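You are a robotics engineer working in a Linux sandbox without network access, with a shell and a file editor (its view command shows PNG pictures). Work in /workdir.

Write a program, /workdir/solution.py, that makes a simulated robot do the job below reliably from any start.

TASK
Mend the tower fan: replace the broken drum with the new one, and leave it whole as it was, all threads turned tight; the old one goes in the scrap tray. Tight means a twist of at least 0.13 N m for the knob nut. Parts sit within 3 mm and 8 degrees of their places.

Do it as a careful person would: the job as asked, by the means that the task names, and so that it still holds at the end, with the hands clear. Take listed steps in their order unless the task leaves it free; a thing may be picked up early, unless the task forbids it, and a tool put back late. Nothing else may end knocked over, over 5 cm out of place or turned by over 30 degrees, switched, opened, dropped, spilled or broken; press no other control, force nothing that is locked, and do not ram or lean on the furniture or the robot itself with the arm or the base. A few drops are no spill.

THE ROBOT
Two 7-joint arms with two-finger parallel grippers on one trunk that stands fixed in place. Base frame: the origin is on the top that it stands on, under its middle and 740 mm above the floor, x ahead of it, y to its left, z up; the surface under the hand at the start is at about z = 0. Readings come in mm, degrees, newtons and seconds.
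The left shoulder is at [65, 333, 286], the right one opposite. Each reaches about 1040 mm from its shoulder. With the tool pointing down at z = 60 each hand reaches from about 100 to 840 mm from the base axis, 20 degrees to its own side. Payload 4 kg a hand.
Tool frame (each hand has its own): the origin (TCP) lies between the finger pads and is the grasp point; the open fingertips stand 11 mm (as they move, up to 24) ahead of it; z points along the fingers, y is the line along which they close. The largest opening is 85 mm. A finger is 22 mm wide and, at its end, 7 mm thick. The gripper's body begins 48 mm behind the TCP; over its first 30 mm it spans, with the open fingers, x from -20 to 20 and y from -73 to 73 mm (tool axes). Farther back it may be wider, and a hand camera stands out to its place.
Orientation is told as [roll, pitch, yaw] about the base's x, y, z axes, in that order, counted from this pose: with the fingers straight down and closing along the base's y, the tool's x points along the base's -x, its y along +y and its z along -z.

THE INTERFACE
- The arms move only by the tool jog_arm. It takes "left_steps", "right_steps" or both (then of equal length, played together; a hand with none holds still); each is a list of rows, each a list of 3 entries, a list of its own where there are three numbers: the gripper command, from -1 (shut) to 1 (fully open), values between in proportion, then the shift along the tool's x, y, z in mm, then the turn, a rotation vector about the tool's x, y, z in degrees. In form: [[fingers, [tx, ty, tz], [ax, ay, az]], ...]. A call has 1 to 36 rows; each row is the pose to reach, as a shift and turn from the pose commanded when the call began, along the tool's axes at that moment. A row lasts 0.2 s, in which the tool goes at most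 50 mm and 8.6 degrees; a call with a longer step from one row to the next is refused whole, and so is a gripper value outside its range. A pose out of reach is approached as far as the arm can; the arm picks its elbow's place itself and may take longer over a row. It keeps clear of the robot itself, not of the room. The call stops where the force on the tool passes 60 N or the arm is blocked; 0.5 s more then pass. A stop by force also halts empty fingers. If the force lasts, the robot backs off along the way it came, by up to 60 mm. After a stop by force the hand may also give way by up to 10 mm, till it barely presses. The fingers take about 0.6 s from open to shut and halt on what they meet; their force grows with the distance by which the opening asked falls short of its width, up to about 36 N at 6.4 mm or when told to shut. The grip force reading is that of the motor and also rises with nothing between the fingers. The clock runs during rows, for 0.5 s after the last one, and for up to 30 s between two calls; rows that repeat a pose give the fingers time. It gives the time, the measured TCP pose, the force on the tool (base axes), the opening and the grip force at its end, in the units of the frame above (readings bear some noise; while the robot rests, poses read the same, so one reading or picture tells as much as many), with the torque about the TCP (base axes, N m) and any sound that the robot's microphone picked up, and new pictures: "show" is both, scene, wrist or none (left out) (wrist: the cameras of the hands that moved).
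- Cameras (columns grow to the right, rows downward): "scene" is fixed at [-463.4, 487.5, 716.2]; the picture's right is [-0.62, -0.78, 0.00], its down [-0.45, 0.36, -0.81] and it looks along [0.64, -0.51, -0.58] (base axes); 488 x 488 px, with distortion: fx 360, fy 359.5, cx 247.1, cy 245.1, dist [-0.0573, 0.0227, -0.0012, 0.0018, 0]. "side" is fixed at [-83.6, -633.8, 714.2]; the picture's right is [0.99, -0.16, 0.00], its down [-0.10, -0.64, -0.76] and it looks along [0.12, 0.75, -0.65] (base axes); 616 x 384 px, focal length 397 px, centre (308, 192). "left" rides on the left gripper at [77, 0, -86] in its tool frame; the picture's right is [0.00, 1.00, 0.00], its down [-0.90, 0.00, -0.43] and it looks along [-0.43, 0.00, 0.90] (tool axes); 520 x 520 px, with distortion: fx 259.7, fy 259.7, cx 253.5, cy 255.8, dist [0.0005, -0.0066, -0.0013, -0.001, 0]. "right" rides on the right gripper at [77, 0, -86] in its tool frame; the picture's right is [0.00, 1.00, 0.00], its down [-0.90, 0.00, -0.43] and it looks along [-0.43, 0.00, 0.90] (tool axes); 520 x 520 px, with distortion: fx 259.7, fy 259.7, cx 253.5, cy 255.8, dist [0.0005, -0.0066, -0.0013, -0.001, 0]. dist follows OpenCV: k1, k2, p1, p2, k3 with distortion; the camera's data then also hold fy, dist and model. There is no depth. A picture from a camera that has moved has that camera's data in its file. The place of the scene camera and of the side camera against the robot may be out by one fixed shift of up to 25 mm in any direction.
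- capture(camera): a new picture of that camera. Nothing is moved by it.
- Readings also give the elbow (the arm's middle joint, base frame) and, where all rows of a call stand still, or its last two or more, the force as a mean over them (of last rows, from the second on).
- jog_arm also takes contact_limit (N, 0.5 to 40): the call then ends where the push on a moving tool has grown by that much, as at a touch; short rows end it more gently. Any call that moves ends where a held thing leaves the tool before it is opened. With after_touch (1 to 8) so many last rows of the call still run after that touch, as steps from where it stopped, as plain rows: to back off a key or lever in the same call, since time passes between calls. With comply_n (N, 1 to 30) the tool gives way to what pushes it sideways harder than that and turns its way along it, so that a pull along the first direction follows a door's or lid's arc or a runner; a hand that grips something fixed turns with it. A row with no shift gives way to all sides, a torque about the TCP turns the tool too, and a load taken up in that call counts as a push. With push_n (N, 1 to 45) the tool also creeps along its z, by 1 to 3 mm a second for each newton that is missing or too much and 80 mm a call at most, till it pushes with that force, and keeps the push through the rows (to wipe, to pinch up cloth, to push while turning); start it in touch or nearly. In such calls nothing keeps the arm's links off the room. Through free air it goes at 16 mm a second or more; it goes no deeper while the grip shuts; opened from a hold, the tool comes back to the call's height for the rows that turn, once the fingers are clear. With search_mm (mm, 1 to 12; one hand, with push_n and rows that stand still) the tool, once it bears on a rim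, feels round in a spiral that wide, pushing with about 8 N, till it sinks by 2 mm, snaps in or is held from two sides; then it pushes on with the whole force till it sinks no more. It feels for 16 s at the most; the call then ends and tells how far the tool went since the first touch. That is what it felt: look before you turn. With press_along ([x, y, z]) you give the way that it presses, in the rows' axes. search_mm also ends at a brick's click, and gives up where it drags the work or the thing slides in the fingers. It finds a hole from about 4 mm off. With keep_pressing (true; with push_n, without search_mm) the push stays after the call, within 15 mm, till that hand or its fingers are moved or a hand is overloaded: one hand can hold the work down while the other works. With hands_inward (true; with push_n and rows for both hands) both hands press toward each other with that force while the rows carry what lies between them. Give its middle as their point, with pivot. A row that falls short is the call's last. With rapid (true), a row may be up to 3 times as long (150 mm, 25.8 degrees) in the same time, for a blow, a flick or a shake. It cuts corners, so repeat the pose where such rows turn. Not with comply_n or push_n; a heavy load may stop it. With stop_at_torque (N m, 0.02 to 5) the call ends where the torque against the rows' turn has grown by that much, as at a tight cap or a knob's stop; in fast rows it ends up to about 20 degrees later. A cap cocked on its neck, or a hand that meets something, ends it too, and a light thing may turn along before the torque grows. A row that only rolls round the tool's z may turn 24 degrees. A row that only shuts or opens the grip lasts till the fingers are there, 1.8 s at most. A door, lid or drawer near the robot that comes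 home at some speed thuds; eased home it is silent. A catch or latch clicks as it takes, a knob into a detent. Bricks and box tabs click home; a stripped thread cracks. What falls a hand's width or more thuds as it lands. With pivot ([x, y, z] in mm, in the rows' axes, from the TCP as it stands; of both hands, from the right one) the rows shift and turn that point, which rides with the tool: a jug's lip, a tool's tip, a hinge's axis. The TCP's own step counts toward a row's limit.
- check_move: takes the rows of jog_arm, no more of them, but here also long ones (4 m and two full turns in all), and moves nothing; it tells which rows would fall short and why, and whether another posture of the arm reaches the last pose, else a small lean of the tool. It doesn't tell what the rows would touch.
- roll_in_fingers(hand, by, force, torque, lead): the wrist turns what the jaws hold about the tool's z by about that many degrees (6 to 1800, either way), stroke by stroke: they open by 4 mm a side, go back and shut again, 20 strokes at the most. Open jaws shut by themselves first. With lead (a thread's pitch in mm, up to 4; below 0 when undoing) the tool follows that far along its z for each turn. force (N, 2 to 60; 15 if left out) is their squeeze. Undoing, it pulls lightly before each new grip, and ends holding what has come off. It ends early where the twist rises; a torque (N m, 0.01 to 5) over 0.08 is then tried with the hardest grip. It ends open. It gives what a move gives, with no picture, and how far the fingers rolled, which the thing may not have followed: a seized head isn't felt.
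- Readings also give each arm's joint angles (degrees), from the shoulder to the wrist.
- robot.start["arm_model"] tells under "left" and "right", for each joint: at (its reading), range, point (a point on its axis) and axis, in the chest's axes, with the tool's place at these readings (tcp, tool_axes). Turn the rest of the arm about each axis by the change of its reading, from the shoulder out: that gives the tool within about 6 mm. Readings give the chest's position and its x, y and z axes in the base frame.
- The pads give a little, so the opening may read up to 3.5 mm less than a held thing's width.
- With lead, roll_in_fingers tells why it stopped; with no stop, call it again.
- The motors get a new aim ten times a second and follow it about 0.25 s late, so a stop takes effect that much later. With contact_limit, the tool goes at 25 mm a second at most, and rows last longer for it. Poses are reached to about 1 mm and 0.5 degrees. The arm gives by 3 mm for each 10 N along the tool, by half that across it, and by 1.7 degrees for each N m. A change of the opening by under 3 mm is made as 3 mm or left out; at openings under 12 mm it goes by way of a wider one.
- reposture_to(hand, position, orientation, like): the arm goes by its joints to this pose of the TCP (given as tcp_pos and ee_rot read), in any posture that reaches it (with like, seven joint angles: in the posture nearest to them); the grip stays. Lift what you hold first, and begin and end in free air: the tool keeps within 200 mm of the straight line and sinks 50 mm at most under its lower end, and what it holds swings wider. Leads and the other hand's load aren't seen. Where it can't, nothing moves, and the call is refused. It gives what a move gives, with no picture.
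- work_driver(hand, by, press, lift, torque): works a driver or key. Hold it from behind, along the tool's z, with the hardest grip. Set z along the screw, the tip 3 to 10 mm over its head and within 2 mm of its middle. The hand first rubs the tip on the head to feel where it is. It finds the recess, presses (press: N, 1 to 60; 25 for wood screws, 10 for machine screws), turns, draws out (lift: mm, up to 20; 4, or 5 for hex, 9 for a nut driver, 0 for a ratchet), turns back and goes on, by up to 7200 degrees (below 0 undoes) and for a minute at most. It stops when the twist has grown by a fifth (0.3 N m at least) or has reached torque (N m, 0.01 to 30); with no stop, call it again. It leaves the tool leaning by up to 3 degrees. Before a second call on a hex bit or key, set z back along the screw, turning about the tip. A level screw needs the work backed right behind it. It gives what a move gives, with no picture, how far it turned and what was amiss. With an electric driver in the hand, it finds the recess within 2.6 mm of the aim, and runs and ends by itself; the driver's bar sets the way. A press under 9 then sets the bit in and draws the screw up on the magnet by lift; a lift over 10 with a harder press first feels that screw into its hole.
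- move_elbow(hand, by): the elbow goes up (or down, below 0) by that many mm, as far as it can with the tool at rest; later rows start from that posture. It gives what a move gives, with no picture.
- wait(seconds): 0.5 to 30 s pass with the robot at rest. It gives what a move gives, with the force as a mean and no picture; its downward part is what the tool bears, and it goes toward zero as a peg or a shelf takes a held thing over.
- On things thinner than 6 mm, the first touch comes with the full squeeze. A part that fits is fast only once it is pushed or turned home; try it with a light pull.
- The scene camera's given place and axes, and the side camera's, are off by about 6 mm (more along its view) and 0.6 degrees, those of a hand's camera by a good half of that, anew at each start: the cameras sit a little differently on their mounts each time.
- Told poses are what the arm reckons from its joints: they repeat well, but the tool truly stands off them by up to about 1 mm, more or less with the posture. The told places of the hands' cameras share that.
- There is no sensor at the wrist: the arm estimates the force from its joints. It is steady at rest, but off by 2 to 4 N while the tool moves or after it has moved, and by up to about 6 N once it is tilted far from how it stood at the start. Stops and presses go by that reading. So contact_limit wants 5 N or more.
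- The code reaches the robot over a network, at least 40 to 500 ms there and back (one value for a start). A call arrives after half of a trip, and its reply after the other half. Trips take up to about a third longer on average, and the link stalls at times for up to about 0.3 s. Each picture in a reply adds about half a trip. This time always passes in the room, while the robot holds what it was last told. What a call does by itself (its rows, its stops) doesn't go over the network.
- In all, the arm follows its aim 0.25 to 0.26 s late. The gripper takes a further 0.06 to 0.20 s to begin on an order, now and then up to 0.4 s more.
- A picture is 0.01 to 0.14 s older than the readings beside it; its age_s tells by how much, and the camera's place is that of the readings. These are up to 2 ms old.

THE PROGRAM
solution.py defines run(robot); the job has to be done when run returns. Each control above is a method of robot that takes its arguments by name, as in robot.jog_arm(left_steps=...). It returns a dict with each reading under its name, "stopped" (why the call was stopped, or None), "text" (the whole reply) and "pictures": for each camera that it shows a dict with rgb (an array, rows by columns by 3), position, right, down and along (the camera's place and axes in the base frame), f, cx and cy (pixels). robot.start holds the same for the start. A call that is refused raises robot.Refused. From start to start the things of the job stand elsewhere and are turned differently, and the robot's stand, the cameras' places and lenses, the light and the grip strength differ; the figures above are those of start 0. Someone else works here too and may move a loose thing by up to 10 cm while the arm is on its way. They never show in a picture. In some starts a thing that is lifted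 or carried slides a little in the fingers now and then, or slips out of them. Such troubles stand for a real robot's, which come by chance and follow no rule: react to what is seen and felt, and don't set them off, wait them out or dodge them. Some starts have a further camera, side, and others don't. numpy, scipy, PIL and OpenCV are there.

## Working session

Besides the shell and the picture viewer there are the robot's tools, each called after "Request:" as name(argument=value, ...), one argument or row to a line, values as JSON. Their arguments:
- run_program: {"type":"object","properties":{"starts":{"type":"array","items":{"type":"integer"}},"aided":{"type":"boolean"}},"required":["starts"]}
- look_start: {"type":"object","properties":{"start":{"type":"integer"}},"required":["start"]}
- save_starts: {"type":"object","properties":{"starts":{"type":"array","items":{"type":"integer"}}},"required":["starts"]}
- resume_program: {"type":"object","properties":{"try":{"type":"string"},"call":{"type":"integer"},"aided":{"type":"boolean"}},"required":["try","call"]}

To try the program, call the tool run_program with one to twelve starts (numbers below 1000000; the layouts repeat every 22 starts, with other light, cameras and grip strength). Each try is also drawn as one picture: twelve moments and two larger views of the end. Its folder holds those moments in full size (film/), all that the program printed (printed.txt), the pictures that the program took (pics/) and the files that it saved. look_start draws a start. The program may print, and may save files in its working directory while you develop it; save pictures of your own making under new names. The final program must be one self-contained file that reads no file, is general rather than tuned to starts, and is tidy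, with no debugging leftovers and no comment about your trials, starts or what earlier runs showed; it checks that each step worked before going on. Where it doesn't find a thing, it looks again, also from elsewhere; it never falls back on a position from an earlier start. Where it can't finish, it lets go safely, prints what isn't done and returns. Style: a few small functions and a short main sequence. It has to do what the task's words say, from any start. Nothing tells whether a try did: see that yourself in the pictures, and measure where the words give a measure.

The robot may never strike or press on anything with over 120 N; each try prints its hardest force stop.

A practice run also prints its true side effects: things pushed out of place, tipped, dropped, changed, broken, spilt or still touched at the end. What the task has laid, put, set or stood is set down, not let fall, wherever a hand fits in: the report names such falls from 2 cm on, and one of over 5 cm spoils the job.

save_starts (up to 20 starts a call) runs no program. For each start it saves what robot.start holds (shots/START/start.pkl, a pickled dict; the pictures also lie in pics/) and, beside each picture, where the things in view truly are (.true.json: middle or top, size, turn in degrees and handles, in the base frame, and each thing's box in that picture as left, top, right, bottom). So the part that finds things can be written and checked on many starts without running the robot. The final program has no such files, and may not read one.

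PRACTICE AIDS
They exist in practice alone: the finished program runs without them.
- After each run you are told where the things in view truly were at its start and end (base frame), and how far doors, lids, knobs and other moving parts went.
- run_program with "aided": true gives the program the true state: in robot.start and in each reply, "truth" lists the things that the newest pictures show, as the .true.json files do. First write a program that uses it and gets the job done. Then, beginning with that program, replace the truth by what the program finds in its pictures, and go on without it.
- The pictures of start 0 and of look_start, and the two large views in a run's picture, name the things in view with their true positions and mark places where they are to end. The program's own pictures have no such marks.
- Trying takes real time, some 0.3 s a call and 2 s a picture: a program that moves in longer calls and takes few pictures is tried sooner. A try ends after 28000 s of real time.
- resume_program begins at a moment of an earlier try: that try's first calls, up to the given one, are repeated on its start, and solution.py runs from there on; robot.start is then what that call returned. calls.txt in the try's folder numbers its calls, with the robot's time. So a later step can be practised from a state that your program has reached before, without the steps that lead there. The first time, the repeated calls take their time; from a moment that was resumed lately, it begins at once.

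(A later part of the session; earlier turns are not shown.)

```bash
cd /workdir && cat dev/src/a_see.py
```

```text
"""Mend the tower fan: take it apart, swap the broken drum for the new one, and put it together.

Lengths are in mm and angles in degrees. A pose is a 4 x 4 matrix in the base frame.
"""
import cv2
import numpy as np
from numpy.linalg import inv, norm
from scipy.optimize import least_squares
from scipy.spatial.transform import Rotation

OUTLINE = 120       # points sought along an outline
ROD_TOP = 148       # height of the tip of the fan's rod
UPPER_ARM, FOREARM, WRIST = 420.8, 314.3, 309.5
GIVE = 0.55         # how far the aim lies beyond the tool for each newton of push
BLOCKED = 100       # the cost from which a pose is impossible
HOVER = 70          # from how far back the hand looks at what it is about to take


class Trouble(Exception):
    """A step did not work."""


# ---------------------------------------------------------------- geometry

def frame(pos=(0, 0, 0), yaw=0.0, pitch=0.0):
    """Pose(s) at pos whose x axis is raised by pitch and then turned about the vertical by yaw."""
    x, y, z, a, b = np.broadcast_arrays(*np.moveaxis(np.asarray(pos, float), -1, 0),
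                                        np.radians(yaw), np.radians(pitch))
    ca, sa, cb, sb, o = np.cos(a), np.sin(a), np.cos(b), np.sin(b), 0 * a
    cells = [ca * cb, -sa, -ca * sb, x, sa * cb, ca, -sa * sb, y, sb, o, cb, z, o, o, o, o + 1]
    return np.stack(cells, -1).reshape(x.shape + (4, 4))


def tool(pos, heading, pitch=0.0):
    """Tool pose(s), fingers down: the camera stands out toward heading, and pitch raises it."""
    return frame(pos, heading, pitch) @ np.diag([1.0, -1.0, -1.0, 1.0])


def nudge(step):
    """The pose of a shift and a rotation vector."""
    pose = frame(step[:3])
    pose[:3, :3] = Rotation.from_rotvec(step[3:], degrees=True).as_matrix()
    return pose


def raised(pose, height):
    return frame((0, 0, height)) @ pose


def carried(pose, points):
    """Points given in the frame of the pose(s), in the base frame."""
    return points @ np.swapaxes(pose[..., :3, :3], -1, -2) + pose[..., None, :3, 3]


def bearing(vector):
    return np.degrees(np.arctan2(vector[..., 1], vector[..., 0]))


def wrap(angle):
    return (angle + 180) % 360 - 180


def apart(a, b):
    """How far apart two poses are, seen from above."""
    return norm(a[..., :2, 3] - b[..., :2, 3], axis=-1)


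def lattice(centre, reach, step):
    """Points on a level grid round centre."""
    line = np.arange(-(reach // step), reach // step + 1) * step
    x, y = (v.ravel() for v in np.meshgrid(line, line))
    return (np.c_[x, y, 0 * x] + centre)[np.hypot(x, y) <= reach]


def lathe(profile, box=(0, 0)):
    """Points on rings of (radius, height); box moves the four quarters apart to a rounded box."""
    a = np.radians(np.arange(3.75, 360, 7.5))
    rim = np.c_[np.cos(a), np.sin(a)]
    return np.vstack([np.c_[r * rim + np.sign(rim) * box, 0 * a + z] for r, z in profile])


class Thing:
    """A convex thing with its origin in the middle of its underside."""

    def __init__(self, name, colour, profile, box=(0, 0), bore=None, seat=None, grip=None):
        self.name, self.colour = name, colour
        self.points = lathe(profile, box)
        self.radius, self.height = norm(self.points[:, :2], axis=1).max(), self.points[:, 2].max()
        self.round = not any(box)
        self.bore = bore and lathe([(bore, self.height)])   # the rim of the hole in its top
        self.seat = seat                                    # its height in the fan
        self.grip = grip                                    # the TCP's height over its origin
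        self.pose = None


# ---------------------------------------------------------------- pictures

def colour_masks(rgb):
    """Colour classes, judged against the green of the bench so that the light doesn't matter."""
    rgb = rgb + 4
    r, g, b = np.moveaxis(rgb, -1, 0)
    greenish = (g > 1.25 * r) & (g > 1.03 * b) & (g > 25)
    bench = np.median(rgb[greenish], 0) if greenish.mean() > 0.02 else np.float32([52, 96, 76])
    r, light, b = np.moveaxis(np.log(rgb / bench), -1, 0)
    red = r - light
    blue = b - light - red / 2
    grey = (red > 0.33) & (abs(blue) < 0.2)
    masks = {"green": (red < 0.33) & (abs(blue) < 0.11),
             "white": grey & (light > -0.25), "dark": grey & (light < 0.15),
             "teal": (red < 0.33) & (blue > 0.13) & (blue < 0.48),
             "blue": (red < 0.45) & (blue > 0.48), "red": red > 1.15,
             "brown": (red < 1.15) & (blue < -0.35)}
    return {name: mask.astype(np.float32) for name, mask in masks.items()}


class View:
    """A picture with its camera; mount is the correction of the camera's told place."""

    def __init__(self, picture, mount=None):
        self.picture, self.mount = picture, np.eye(4) if mount is None else mount
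        self.rgb = cv2.GaussianBlur(np.float32(picture["rgb"]), (0, 0), 0.85)
        self.masks = colour_masks(self.rgb)
        self.told = frame(picture["position"])
        self.told[:3, :3] = np.c_[picture["right"], picture["down"], picture["along"]]

    def project(self, points, step=np.eye(4)):
        """Pixels of base-frame points; step is a further change of the mount."""
        p, to_camera = self.picture, inv(self.told @ self.mount @ step)
        seen = points @ to_camera[:3, :3].T + to_camera[:3, 3]
        x, y = np.moveaxis(np.clip(seen[..., :2] / np.maximum(seen[..., 2:], 1), -1.6, 1.6), -1, 0)
        k1, k2, p1, p2, k3 = p.get("dist", np.zeros(5))
        r2 = x * x + y * y
        gain = 1 + r2 * (k1 + r2 * (k2 + r2 * k3))
        u = x * gain + 2 * p1 * x * y + p2 * (r2 + 2 * x * x)
        v = y * gain + 2 * p2 * x * y + p1 * (r2 + 2 * y * y)
        return np.stack([p["f"] * u + p["cx"], p.get("fy", p["f"]) * v + p["cy"]], -1)

    def shows(self, colour, pixels):
        """How far each pixel of a table of pixels has the colour (0 outside the picture)."""
        return cv2.remap(self.masks[colour], np.float32(pixels), None, cv2.INTER_LINEAR)

    def match(self, thing, poses, play=0.25):
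        """For each pose: the thing's colour inside its outline less that just outside."""
        pixels = self.project(carried(poses, thing.points[::3]))
        middle = (pixels.max(1, keepdims=True) + pixels.min(1, keepdims=True)) / 2
        a = np.radians(np.arange(10, 370, 45))
        corners = (pixels @ np.array([np.cos(a), np.sin(a)])).argmax(1)
        rim = np.take_along_axis(pixels, corners[..., None], 1) - middle
        rim = np.concatenate([rim, (rim + np.roll(rim, 1, 1)) / 2], 1)
        inside, outside = (self.shows(thing.colour, middle + k * rim) for k in (1 - play, 1 + play))
        return (inside - outside).mean(1)

    def edges(self, points, colour, pose, reach, hole, step):
        """Seek the outline of the points within reach pixels of where the pose puts it.

        Gives the outline's points, and its normals and pixels, where an edge was found.
        """
        pixels = self.project(carried(pose, points), step)
        hull = cv2.convexHull(np.float32(pixels), returnPoints=False)[:, 0]
        hull = np.r_[hull, hull[0]]
        run = np.r_[0, np.cumsum(norm(np.diff(pixels[hull], axis=0), axis=1))]
        stops = np.linspace(0, run[-1], int(np.clip(run[-1], 20, OUTLINE)), endpoint=False)
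        points = np.stack([np.interp(stops, run, c) for c in points[hull].T], 1)
        at = self.project(carried(pose, points), step)
        normal = (np.roll(at, -1, 0) - np.roll(at, 1, 0))[:, ::-1] * ((-1, 1) if hole else (1, -1))
        normal /= norm(normal, axis=1, keepdims=True) + 1e-9
        steps = np.arange(-reach - 2.5, reach + 2.6, 0.5)
        lines = np.float32(at[:, None] + steps[:, None] * normal[:, None])
        rgb = cv2.remap(self.rgb, lines, None, cv2.INTER_CUBIC, borderMode=cv2.BORDER_REPLICATE)
        change = rgb[:, :-4] - rgb[:, 4:]
        contrast = np.maximum(change.mean(2), 0) if hole else norm(change, axis=2)
        before, here, after = contrast[:, 2:-4], contrast[:, 3:-3], contrast[:, 4:-2]
        own = self.shows(colour, lines)
        score = here * (here > before) * (here >= after) * own[:, :-10] * (1 - 0.7 * own[:, 10:])
        best = np.arange(len(at)), score.argmax(1)
        fine = (before - after)[best] / np.minimum((before - 2 * here + after)[best], -1e-3) / 4
        at = at + (steps[5:-5][best[1]] + fine)[:, None] * normal
        found = score[best] > 5
        return points[found], normal[found], at[found]


def fit(views, things, poses, slack, mount_slack=(0,) * 6):
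    """Fit the things' poses to their outlines, each within its slack (base axes: shifts, turns).

    With mount_slack the views' common mount is fitted too. Gives the poses and, for each thing,
    the share of its outline that was found.
    """
    slack = np.array([mount_slack, *slack], float)
    outlines = [(i, t.points, False) for i, t in enumerate(things)]
    outlines += [(i, t.bore, True) for i, t in enumerate(things) if t.bore is not None]

    def unpack(x):
        steps = np.zeros(slack.shape)
        steps[slack > 0] = x * slack[slack > 0]
        return nudge(steps[0]), [frame(pose[:3, 3]) @ nudge(step) @ frame(-pose[:3, 3]) @ pose
                                 for pose, step in zip(poses, steps[1:])]

    def misses(x):
        mount, now = unpack(x)
        return [(normal * (view.project(carried(now[i], points), mount) - at)).sum(1)
                for i, view, points, normal, at in found]

    x = np.zeros((slack > 0).sum())
    for reach in (12, 6, 3, 2):
        mount, now = unpack(x)
        found = [(i, view, *view.edges(points, things[i].colour, now[i], reach, hole, mount))
                 for i, points, hole in outlines if reach < 12 or not hole for view in views]
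        x = least_squares(lambda x: np.concatenate(misses(x) + [x]), x,
                          loss="cauchy", f_scale=reach / 4, max_nfev=15).x
    shares = np.reshape([(abs(m) < 1).sum() / OUTLINE for m in misses(x)], (len(outlines), -1))
    mount, now = unpack(x)
    views[0].mount[:] = views[0].mount @ mount
    return now, shares.mean(1)[:len(things)]


def louvre_turn(view, pose):
    """By how much the sleeve is turned from pose, judged by its louvres and slots."""
    facing = bearing(carried(inv(pose), view.told[None, :3, 3])[0])
    angles = facing + np.arange(-54, 55)
    a, z = np.meshgrid(np.radians(angles), np.arange(40, 92, 4))
    pixels = view.project(carried(pose, np.stack([29 * np.cos(a), 29 * np.sin(a), z], -1)))
    teal = view.shows("teal", pixels).mean(0)
    light = cv2.remap(view.rgb[..., 1], np.float32(pixels), None, cv2.INTER_LINEAR).mean(0)
    turns = np.arange(-180, 180)
    off = abs(wrap(angles - turns[:, None]))
    slots = np.where(off > 126, 0.72 - 0.25 * np.cos((off - 128.5) / 10.7 * 2 * np.pi), 1)
    expected = np.where(off < 47, 0.45, slots)
    light = light * (expected.mean(1, keepdims=True) / light.mean())
    return turns[((teal - (off < 47)) ** 2 + (light - expected) ** 2).mean(1).argmin()]


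def button_turn(view, pose):
    """By how many degrees the foot is turned from pose; None if its buttons don't show."""
    turns = np.array([0, 90, 180, -90])
    row = np.array([(37, y, 22.5) for y in (-13, 0, 13, -6.5, 6.5, -26, 26)])
    teal = view.shows("teal", view.project(carried(pose @ frame(yaw=turns), row)))
    score = teal[:, :3].sum(1) - teal[:, 3:].sum(1)
    return turns[score.argmax()] if score.max() > 1.4 else None
```

```bash
cd /workdir && cat dev/src/b_move.py
```

```text
# ---------------------------------------------------------------- the bench

def disc(cells):
    return cv2.getStructuringElement(cv2.MORPH_ELLIPSE, (cells, cells))


def depth_in(mask):
    """How far each 10 mm cell lies inside the mask (below 0: outside)."""
    inner, outer = (cv2.distanceTransform(np.uint8(m), cv2.DIST_L2, 5) for m in (mask, ~mask))
    return 10 * np.clip(inner - outer, -100, 100)


class Bench:
    """What the pictures have shown of the bench top and of the room, in 10 mm cells."""

    def __init__(self, indoors):
        line = np.arange(-1200, 1201, 10)
        self.cells = np.stack(np.meshgrid(line, line, [0]), -1)[:, :, 0]
        self.bare = np.zeros(self.cells.shape[:2], bool)
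        self.indoors = np.zeros_like(self.bare)
        self.indoors[self.index(np.array(indoors))] = True

    def index(self, points):
        cell = np.clip(np.round(points[..., :2] / 10).astype(int) + 120, 0, 240)
        return cell[..., 1], cell[..., 0]

    def add(self, view, exact):
        """Note the green in a view. Only a hand's camera is exact enough to call a cell bare."""
        green = np.uint8(view.shows("green", view.project(self.cells)) > 0.8)
        _, patches, stats, _ = cv2.connectedComponentsWithStats(cv2.morphologyEx(green, cv2.MORPH_OPEN, disc(3)))
        green = (patches > 0) & (stats[patches, cv2.CC_STAT_AREA] > 150)
        self.bare |= green & exact
        self.indoors |= cv2.erode(np.uint8(green), disc(3 if exact else 7)) > 0
        hull = cv2.convexHull(cv2.findNonZero(np.uint8(self.indoors)))
        self.room = depth_in(cv2.fillConvexPoly(np.zeros(green.shape, np.uint8), hull, 1) > 0)

    def open_ground(self, posts):
        """Distance from what is neither bare bench nor one of the known posts."""
        unknown = np.uint8(~self.bare)
        for x, y, radius, _ in posts:
            cv2.circle(unknown, (round(x / 10) + 120, round(y / 10) + 120), round(radius / 10) + 2, 0, -1)
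        return depth_in(cv2.morphologyEx(unknown, cv2.MORPH_OPEN, disc(7)) == 0)


# ---------------------------------------------------------------- the arms

class Arm:
    """One arm with its gripper and camera."""

    def __init__(self, robot, name):
        self.robot, self.name = robot, name
        base = robot.start["arm_model"][name]["point"][0]
        self.shoulder = np.add(robot.start["chest position"], (base[0], base[1], 0))
        self.mount = np.eye(4)          # correction of the camera's told place
        self.opening = 85               # what the fingers are told
        self.held = self.in_hand = None
        self.read(robot.start)
        self.aim = self.pose            # the pose last commanded, from which rows count

    def read(self, reply):
        def own(key):
            return np.array(reply[f"{self.name}_{key}"])

        turn = Rotation.from_euler("xyz", own("ee_rot"), degrees=True).as_rotvec(degrees=True)
        self.pose = nudge(np.r_[own("tcp_pos"), turn]) @ tool((0, 0, 0), 180)
        self.elbow, self.joints, self.width = own("elbow"), own("joint angles"), own("width")
        self.force, self.torque = own("force"), own("wrist_torque")
        return reply["stopped"]

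    def rows(self, poses):
        steps = inv(self.aim) @ poses
        turns = Rotation.from_matrix(steps[:, :3, :3]).as_rotvec(degrees=True)
        for before, turn in zip(turns, turns[1:]):
            if norm(turn - before) > 180:
                turn *= 1 - 360 / norm(turn)
        return [self.row(step[:3, 3], turn) for step, turn in zip(steps, turns)]

    def row(self, shift=(0, 0, 0), turn=(0, 0, 0)):
        return [self.opening / 42.5 - 1, [float(v) for v in shift], [float(v) for v in turn]]

    def jog(self, rows, **options):
        """Run the rows; gives why they were stopped, if they were."""
        stopped = self.read(self.robot.jog_arm(**{f"{self.name}_steps": rows}, show="none", **options))
        self.aim = self.aim @ nudge(np.r_[rows[-1][1], rows[-1][2]])
        _, shift, turn = self.rows(self.pose[None])[0]
        if stopped or "push_n" in options:
            self.aim = self.pose @ frame((0, 0, 0 if stopped else GIVE * options["push_n"]))
        else:       # a small miss is the servos' play, a large one an error of the reckoning
            self.aim = self.aim @ nudge(np.r_[shift, turn] * np.clip(max(norm(shift) / 2.5, norm(turn) / 1.5), 0.25, 1))
        return stopped

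    def reaches(self, poses):
        reply = self.robot.check_move(**{f"{self.name}_steps": self.rows(poses)})
        return "fall short" not in reply["text"]

    def line(self, target, stride=30, **options):
        """Go straight to the target."""
        _, shift, turn = self.rows(target[None])[0]
        count = int(max(norm(shift) / stride, norm(turn) / 8)) + 1
        shares = np.linspace(0, 1, min(count, 36) + 1)[1:, None]
        return self.jog([self.row(*both) for both in zip(shares * shift, shares * turn)], **options)

    def settle(self, target, within=0.5):
        """Go to a target close by, and take out what the servos leave."""
        for _ in range(3):
            self.line(target)
            if norm(self.pose[:3, 3] - target[:3, 3]) < within:
                break

    def grip(self, opening):
        self.opening = min(opening, 85)
        return self.jog([self.row()])

    def roll(self, angle, stride=13, **options):
        """Turn the upright tool counterclockwise, seen from above."""
        shares = np.linspace(0, 1, int(abs(angle) / stride) + 2)[1:]
        return self.jog([self.row(turn=(0, 0, -angle * share)) for share in shares], **options)

    def raise_elbow(self):
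        self.read(self.robot.move_elbow(hand=self.name, by=250))
        self.aim = self.pose

    def polar(self, pose):
        """Azimuth and distance from the shoulder, height, heading against the azimuth, pitch."""
        out = pose[:3, 3] - self.shoulder
        heading = bearing(pose[:3, 1]) + 90 - bearing(out)
        pitch = np.degrees(np.arctan2(pose[2, 0], -pose[2, 2]))
        return np.array([bearing(out), norm(out[:2]), pose[2, 3], wrap(heading), pitch])

    def from_polar(self, values):
        azimuth, distance, z, heading, pitch = np.moveaxis(values, -1, 0)
        a = np.radians(azimuth)
        pos = np.stack([self.shoulder[0] + distance * np.cos(a), self.shoulder[1] + distance * np.sin(a), z], -1)
        return tool(pos, azimuth + heading, pitch)

    def posture(self, poses):
        """With the elbow up: its place, the upper arm's lean, and the play left in the joints."""
        wrist = poses[..., :3, 3] - WRIST * poses[..., :3, 2]
        span = wrist - self.shoulder
        reach, level = norm(span, axis=-1), norm(span[..., :2], axis=-1)
        spread = (UPPER_ARM ** 2 + reach ** 2 - FOREARM ** 2) / (2 * UPPER_ARM * reach)
        lean = np.arctan2(level, span[..., 2]) - np.arccos(np.clip(spread, -1, 1))
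        upper = np.stack([span[..., 0] / level * np.sin(lean), span[..., 1] / level * np.sin(lean), np.cos(lean)], -1)
        elbow = self.shoulder + UPPER_ARM * upper
        forearm = ((wrist - elbow)[..., None, :] @ poses[..., :3, :3])[..., 0, :] / FOREARM
        bend = np.degrees(np.arccos(np.clip(forearm[..., 2], -1, 1)))
        inward = bearing(span) * -np.sign(self.shoulder[1])
        play = [(reach - 252) / 2, (726 - reach) / 2, 113 - bend, bend - 15, 168 - abs(bearing(forearm)), 115 - inward]
        return elbow, np.degrees(lean), np.min(play, 0)

    def spheres(self, poses, opening, elbow):
        """Centres and radii of spheres that cover the arm and what it holds."""
        finger = (opening / 2 + 4, 8, 13), (opening / 2 + 6, -14, 15), (opening / 4 + 32, -42, 22), (54, -80, 20)
        hand = [(0, side * y, z, r) for y, z, r in finger for side in (-1, 1)]
        hand += [(84, 0, -95, 23), (-45, 0, -98, 27), (58, 25, -158, 22), (58, -25, -158, 22)]
        if self.held:
            radius, height = self.held.radius, self.held.height
            levels = np.linspace(0.7 * radius, height, 1 + int(height / 40))
            hand += [(*(self.in_hand @ (0, 0, z, 1))[:3], radius) for z in levels]
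        hand = np.array(hand + [(0, 0, z, 44) for z in (-105, -155, -205, -255)] + [(0, 0, -WRIST, 55)])
        centres = carried(poses, hand[:, :3])
        wrist, elbow = centres[..., -1:, :], elbow[..., None, :]
        shares = np.array([[0.25], [0.5], [0.75]])
        links = [wrist + shares * (elbow - wrist), elbow, elbow + shares[:2] * (self.shoulder - elbow)]
        return np.concatenate([centres] + links, -2), np.r_[hand[:, 3], 48, 48, 48, 60, 50, 50]


def shortfall(value, margin):
    return np.clip(1 - value / margin, 0, 3) ** 2


def barrier(value, margin):
    """A cost that grows as the value falls under the margin, and blocks once it is below 0."""
    return 4 * shortfall(value, margin) + (value < 0) * (BLOCKED - value)


def gaps(centres, radii, others, other_radii):
    """The least gap between each set of spheres and the other spheres."""
    squares = (centres ** 2).sum(-1)[..., None] + (others ** 2).sum(-1) - 2 * centres @ others.T
    return ((np.sqrt(abs(squares)) - other_radii).min(-1) - radii).min(-1)


class Room:
    """Both arms, what stands round them, and the moves that keep clear of it."""

    def __init__(self, robot, things):
        self.robot, self.things = robot, things
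        self.arms = [Arm(robot, "left"), Arm(robot, "right")]
        self.chance = np.random.default_rng(0)
        pictures = robot.start["pictures"]
        self.fixed_cameras = [name for name in pictures if name not in ("left", "right")]
        known = [p["position"] for p in pictures.values()] + [arm.shoulder for arm in self.arms]
        self.bench = Bench(known + [arm.pose[:3, 3] for arm in self.arms])
        self.first_views = [self.note(name, picture) for name, picture in pictures.items()]

    def note(self, camera, picture):
        mounts = {arm.name: arm.mount for arm in self.arms}
        view = View(picture, mounts.get(camera))
        self.bench.add(view, camera in mounts)
        return view

    def look(self, camera):
        return self.note(camera, self.robot.capture(camera=camera)["pictures"][camera])

    def other(self, arm):
        return self.arms[arm is self.arms[0]]

    def posts(self, skip=()):
        """Upright cylinders (x, y, radius, top) round the robot's stand and the things."""
        posts = [(0, 0, 52, 45), (42, 0, 36, 105), (-15, 0, 36, 105), (-78, 0, 38, 115)]
        posts += [(*arm.shoulder[:2], 48, 300) for arm in self.arms]
        for thing in self.things:
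            if thing.pose is not None and thing not in skip:
                points = carried(thing.pose, thing.points)
                middle = points[:, :2].mean(0)
                posts.append((*middle, norm(points[:, :2] - middle, axis=1).max(), points[:, 2].max()))
                if thing.name == "fan":
                    posts.append((*middle, 5, ROD_TOP))
        return np.array(posts)

    def cost(self, arm, poses, opening, skip=(), other_stays=False):
        """How tight and awkward each tool pose is."""
        elbow, lean, play = arm.posture(poses)
        centres, radii = arm.spheres(poses, opening, elbow)
        z, cells = centres[..., 2], self.bench.index(centres)

        posts = self.posts([*skip, arm.held])
        beside = np.hypot(centres[..., :1] - posts[:, 0], centres[..., 1:2] - posts[:, 1]) - posts[:, 2]
        above = z[..., None] - posts[:, 3]
        to_post = np.hypot(np.maximum(beside, 0), np.maximum(above, 0)) + np.minimum(np.maximum(beside, above), 0)
        other = self.other(arm)
        body = [(-0.25 * h + 20, 0, h, 26) for h in range(120, 900, 40)]
        body += [(*a.shoulder, 70) for a in self.arms] + [(*other.shoulder[:2], h, 50) for h in (350, 410)]
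        if other_stays:
            body += list(np.column_stack(other.spheres(other.pose, other.width, other.elbow)) + (0, 0, 0, 15))
        body = np.array(body)
        gap = np.minimum((to_post.min(-1) - radii).min(-1), gaps(centres, radii, body[:, :3], body[:, 3]))
        gap = np.minimum(gap, (z - radii)[..., 4:12].min(-1) + 15)

        ground = self.bench.open_ground(self.posts())[cells]
        sheer = np.maximum(ground, z - 275) - radii
        sloped = np.maximum(sheer, (z - 70 + 1.7 * ground) / 2 - radii)
        wall = (self.bench.room[cells] - radii)[..., :-3]
        return (barrier(gap - 3, 35) + barrier(play, 10) + shortfall(lean, 12) + 4 * shortfall(wall.min(-1), 30)
                + shortfall(sheer.min(-1), 40) + 3 * shortfall(sloped.min(-1), 30))

    def route(self, arm, target):
        """Poses, one a row, along the best of many paths by way of two points."""
        start, end = arm.polar(arm.pose), arm.polar(target)
        rolled = arm.joints[6] * (-1 if arm.name == "left" else 1)
        start[3] = rolled + wrap(start[3] - rolled)

        def trace(vias, count):
            corners = np.concatenate([0 * vias[:, :1] + start, vias, 0 * vias[:, :1] + end], 1)
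            shares = np.linspace(0, 1, count, endpoint=False)[:, None]
            values = corners[:, :3, None] + shares * np.diff(corners, axis=1)[:, :, None]
            values = np.concatenate([values.reshape(len(vias), -1, 5), corners[:, 3:]], 1)
            poses = arm.from_polar(values)
            shift = norm(np.diff(poses[..., :3, 3], axis=1), axis=-1)
            turn = np.hypot(np.diff(values[..., 0] + values[..., 3]), np.diff(values[..., 4]))
            return values, np.maximum(shift / 36, turn / 7.5)

        shares = np.sort(self.chance.uniform(-0.3, 1.3, (120, 2, 5)).clip(0, 1), 1)
        shares[0] = [[1 / 3], [2 / 3]]
        vias = start + shares * (end - start)
        vias[30:, :, 1:3] += self.chance.uniform((-40, 0), (120, 220), (90, 1, 2))
        for spread in (1, 0.6, 0.3, 0):
            values, rows = trace(vias, 9)
            costs = self.cost(arm, arm.from_polar(values), max(arm.width, arm.opening), other_stays=True)
            best = (((costs[:, 1:] + costs[:, :-1]) / 2 + 1) * rows).sum(1).argmin()
            if spread:
                vias = vias[best] + spread * self.chance.normal(0, (10, 35, 45, 25, 8), (50, 2, 5)) * (np.arange(50) > 0)[:, None, None]
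        (values,), (rows,) = trace(vias[best, None], 30)
        done = np.r_[0, np.cumsum(rows)]
        stops = np.linspace(0, done[-1], int(done[-1]) + 2)[1:]
        return arm.from_polar(np.stack([np.interp(stops, done, column) for column in values.T], 1))

    def travel(self, arm, target, then=()):
        """Go to the target through free air, if the poses in then can be reached from it."""
        for attempt in range(4):
            poses = self.route(arm, target)
            costs = self.cost(arm, np.array([arm.pose, *poses]), max(arm.width, arm.opening), other_stays=True)
            sparse = poses[::-1][::len(poses) // 12 + 1][::-1]
            if costs.max() < max(BLOCKED, costs[0] + 5) and arm.reaches(np.array([*sparse, *then])):
                break
            if attempt == 1:
                arm.raise_elbow()
        else:
            raise Trouble(f"the {arm.name} hand finds no way")
        for leg in np.array_split(poses, (len(poses) + 21) // 22):
            stopped = arm.jog(arm.rows(leg))
            if stopped or norm(arm.pose[:3, 3] - leg[-1, :3, 3]) > 15:
                raise Trouble(f"the {arm.name} hand was held up: {stopped}")
        elbow, lean, _ = arm.posture(arm.pose)
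        if norm(elbow - arm.elbow) > 70 and lean * np.sign(arm.joints[1]) > 6:
            arm.raise_elbow()

    def go(self, arm, target, then=()):
        """Travel, after the other arm has made way."""
        other, start, end = self.other(arm), arm.polar(arm.pose), arm.polar(target)
        poses = np.array([*arm.from_polar(np.linspace(start, end, 6)), *then])
        centres, radii = arm.spheres(poses, 85, arm.posture(poses)[0])
        swept = centres.reshape(-1, 3), np.tile(radii, len(poses))
        if gaps(*other.spheres(other.pose, other.width, other.elbow), *swept) < 50:
            self.stand_by(other, swept)
        self.travel(arm, target, then)

    def stand_by(self, arm, swept=None):
        """Take the arm to the nearest easy pose up in the air, away from the swept spheres."""
        now = arm.polar(arm.pose)
        choices = np.stack(np.meshgrid(np.arange(-130, 131, 10), (380, 440), (320, 390),
                                       (-135, -90, 0, 90, 135), 0), -1).reshape(-1, 5)
        poses = arm.from_polar(choices)
        cost = self.cost(arm, poses, arm.width, other_stays=True) + abs(choices - now) @ (0.02, 0.002, 0.002, 0.003, 0)
        if swept:
            centres, radii = arm.spheres(poses, arm.width, arm.posture(poses)[0])
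            cost += 12 * shortfall(gaps(centres, radii, *swept), 130)
        ways = arm.from_polar(np.linspace(now, choices, 6)[1:-1])
        best = poses[(cost + self.cost(arm, ways, arm.width, other_stays=True).max(0) / 8).argmin()]
        if norm(best[:3, 3] - arm.pose[:3, 3]) > 10:
            self.travel(arm, best)

    def get_ready(self, arm):
        """Bring the elbow up without taking the shoulder over to its other side."""
        if norm(arm.posture(arm.pose)[0] - arm.elbow) > 50:
            now = arm.polar(arm.pose)
            poses = arm.from_polar(now + np.arange(-150, 151, 10)[:, None] * (0, 1, 0, 0, 0))
            sided = shortfall(arm.posture(poses)[1] * np.sign(arm.joints[1]), 9)
            wall = shortfall(self.bench.room[self.bench.index(poses[:, :3, 3])] - 80, 40) * (np.arange(31) > 15)
            arm.line(poses[(sided + 3 * wall + apart(poses, arm.pose) / 1000).argmin()])
            arm.raise_elbow()
```

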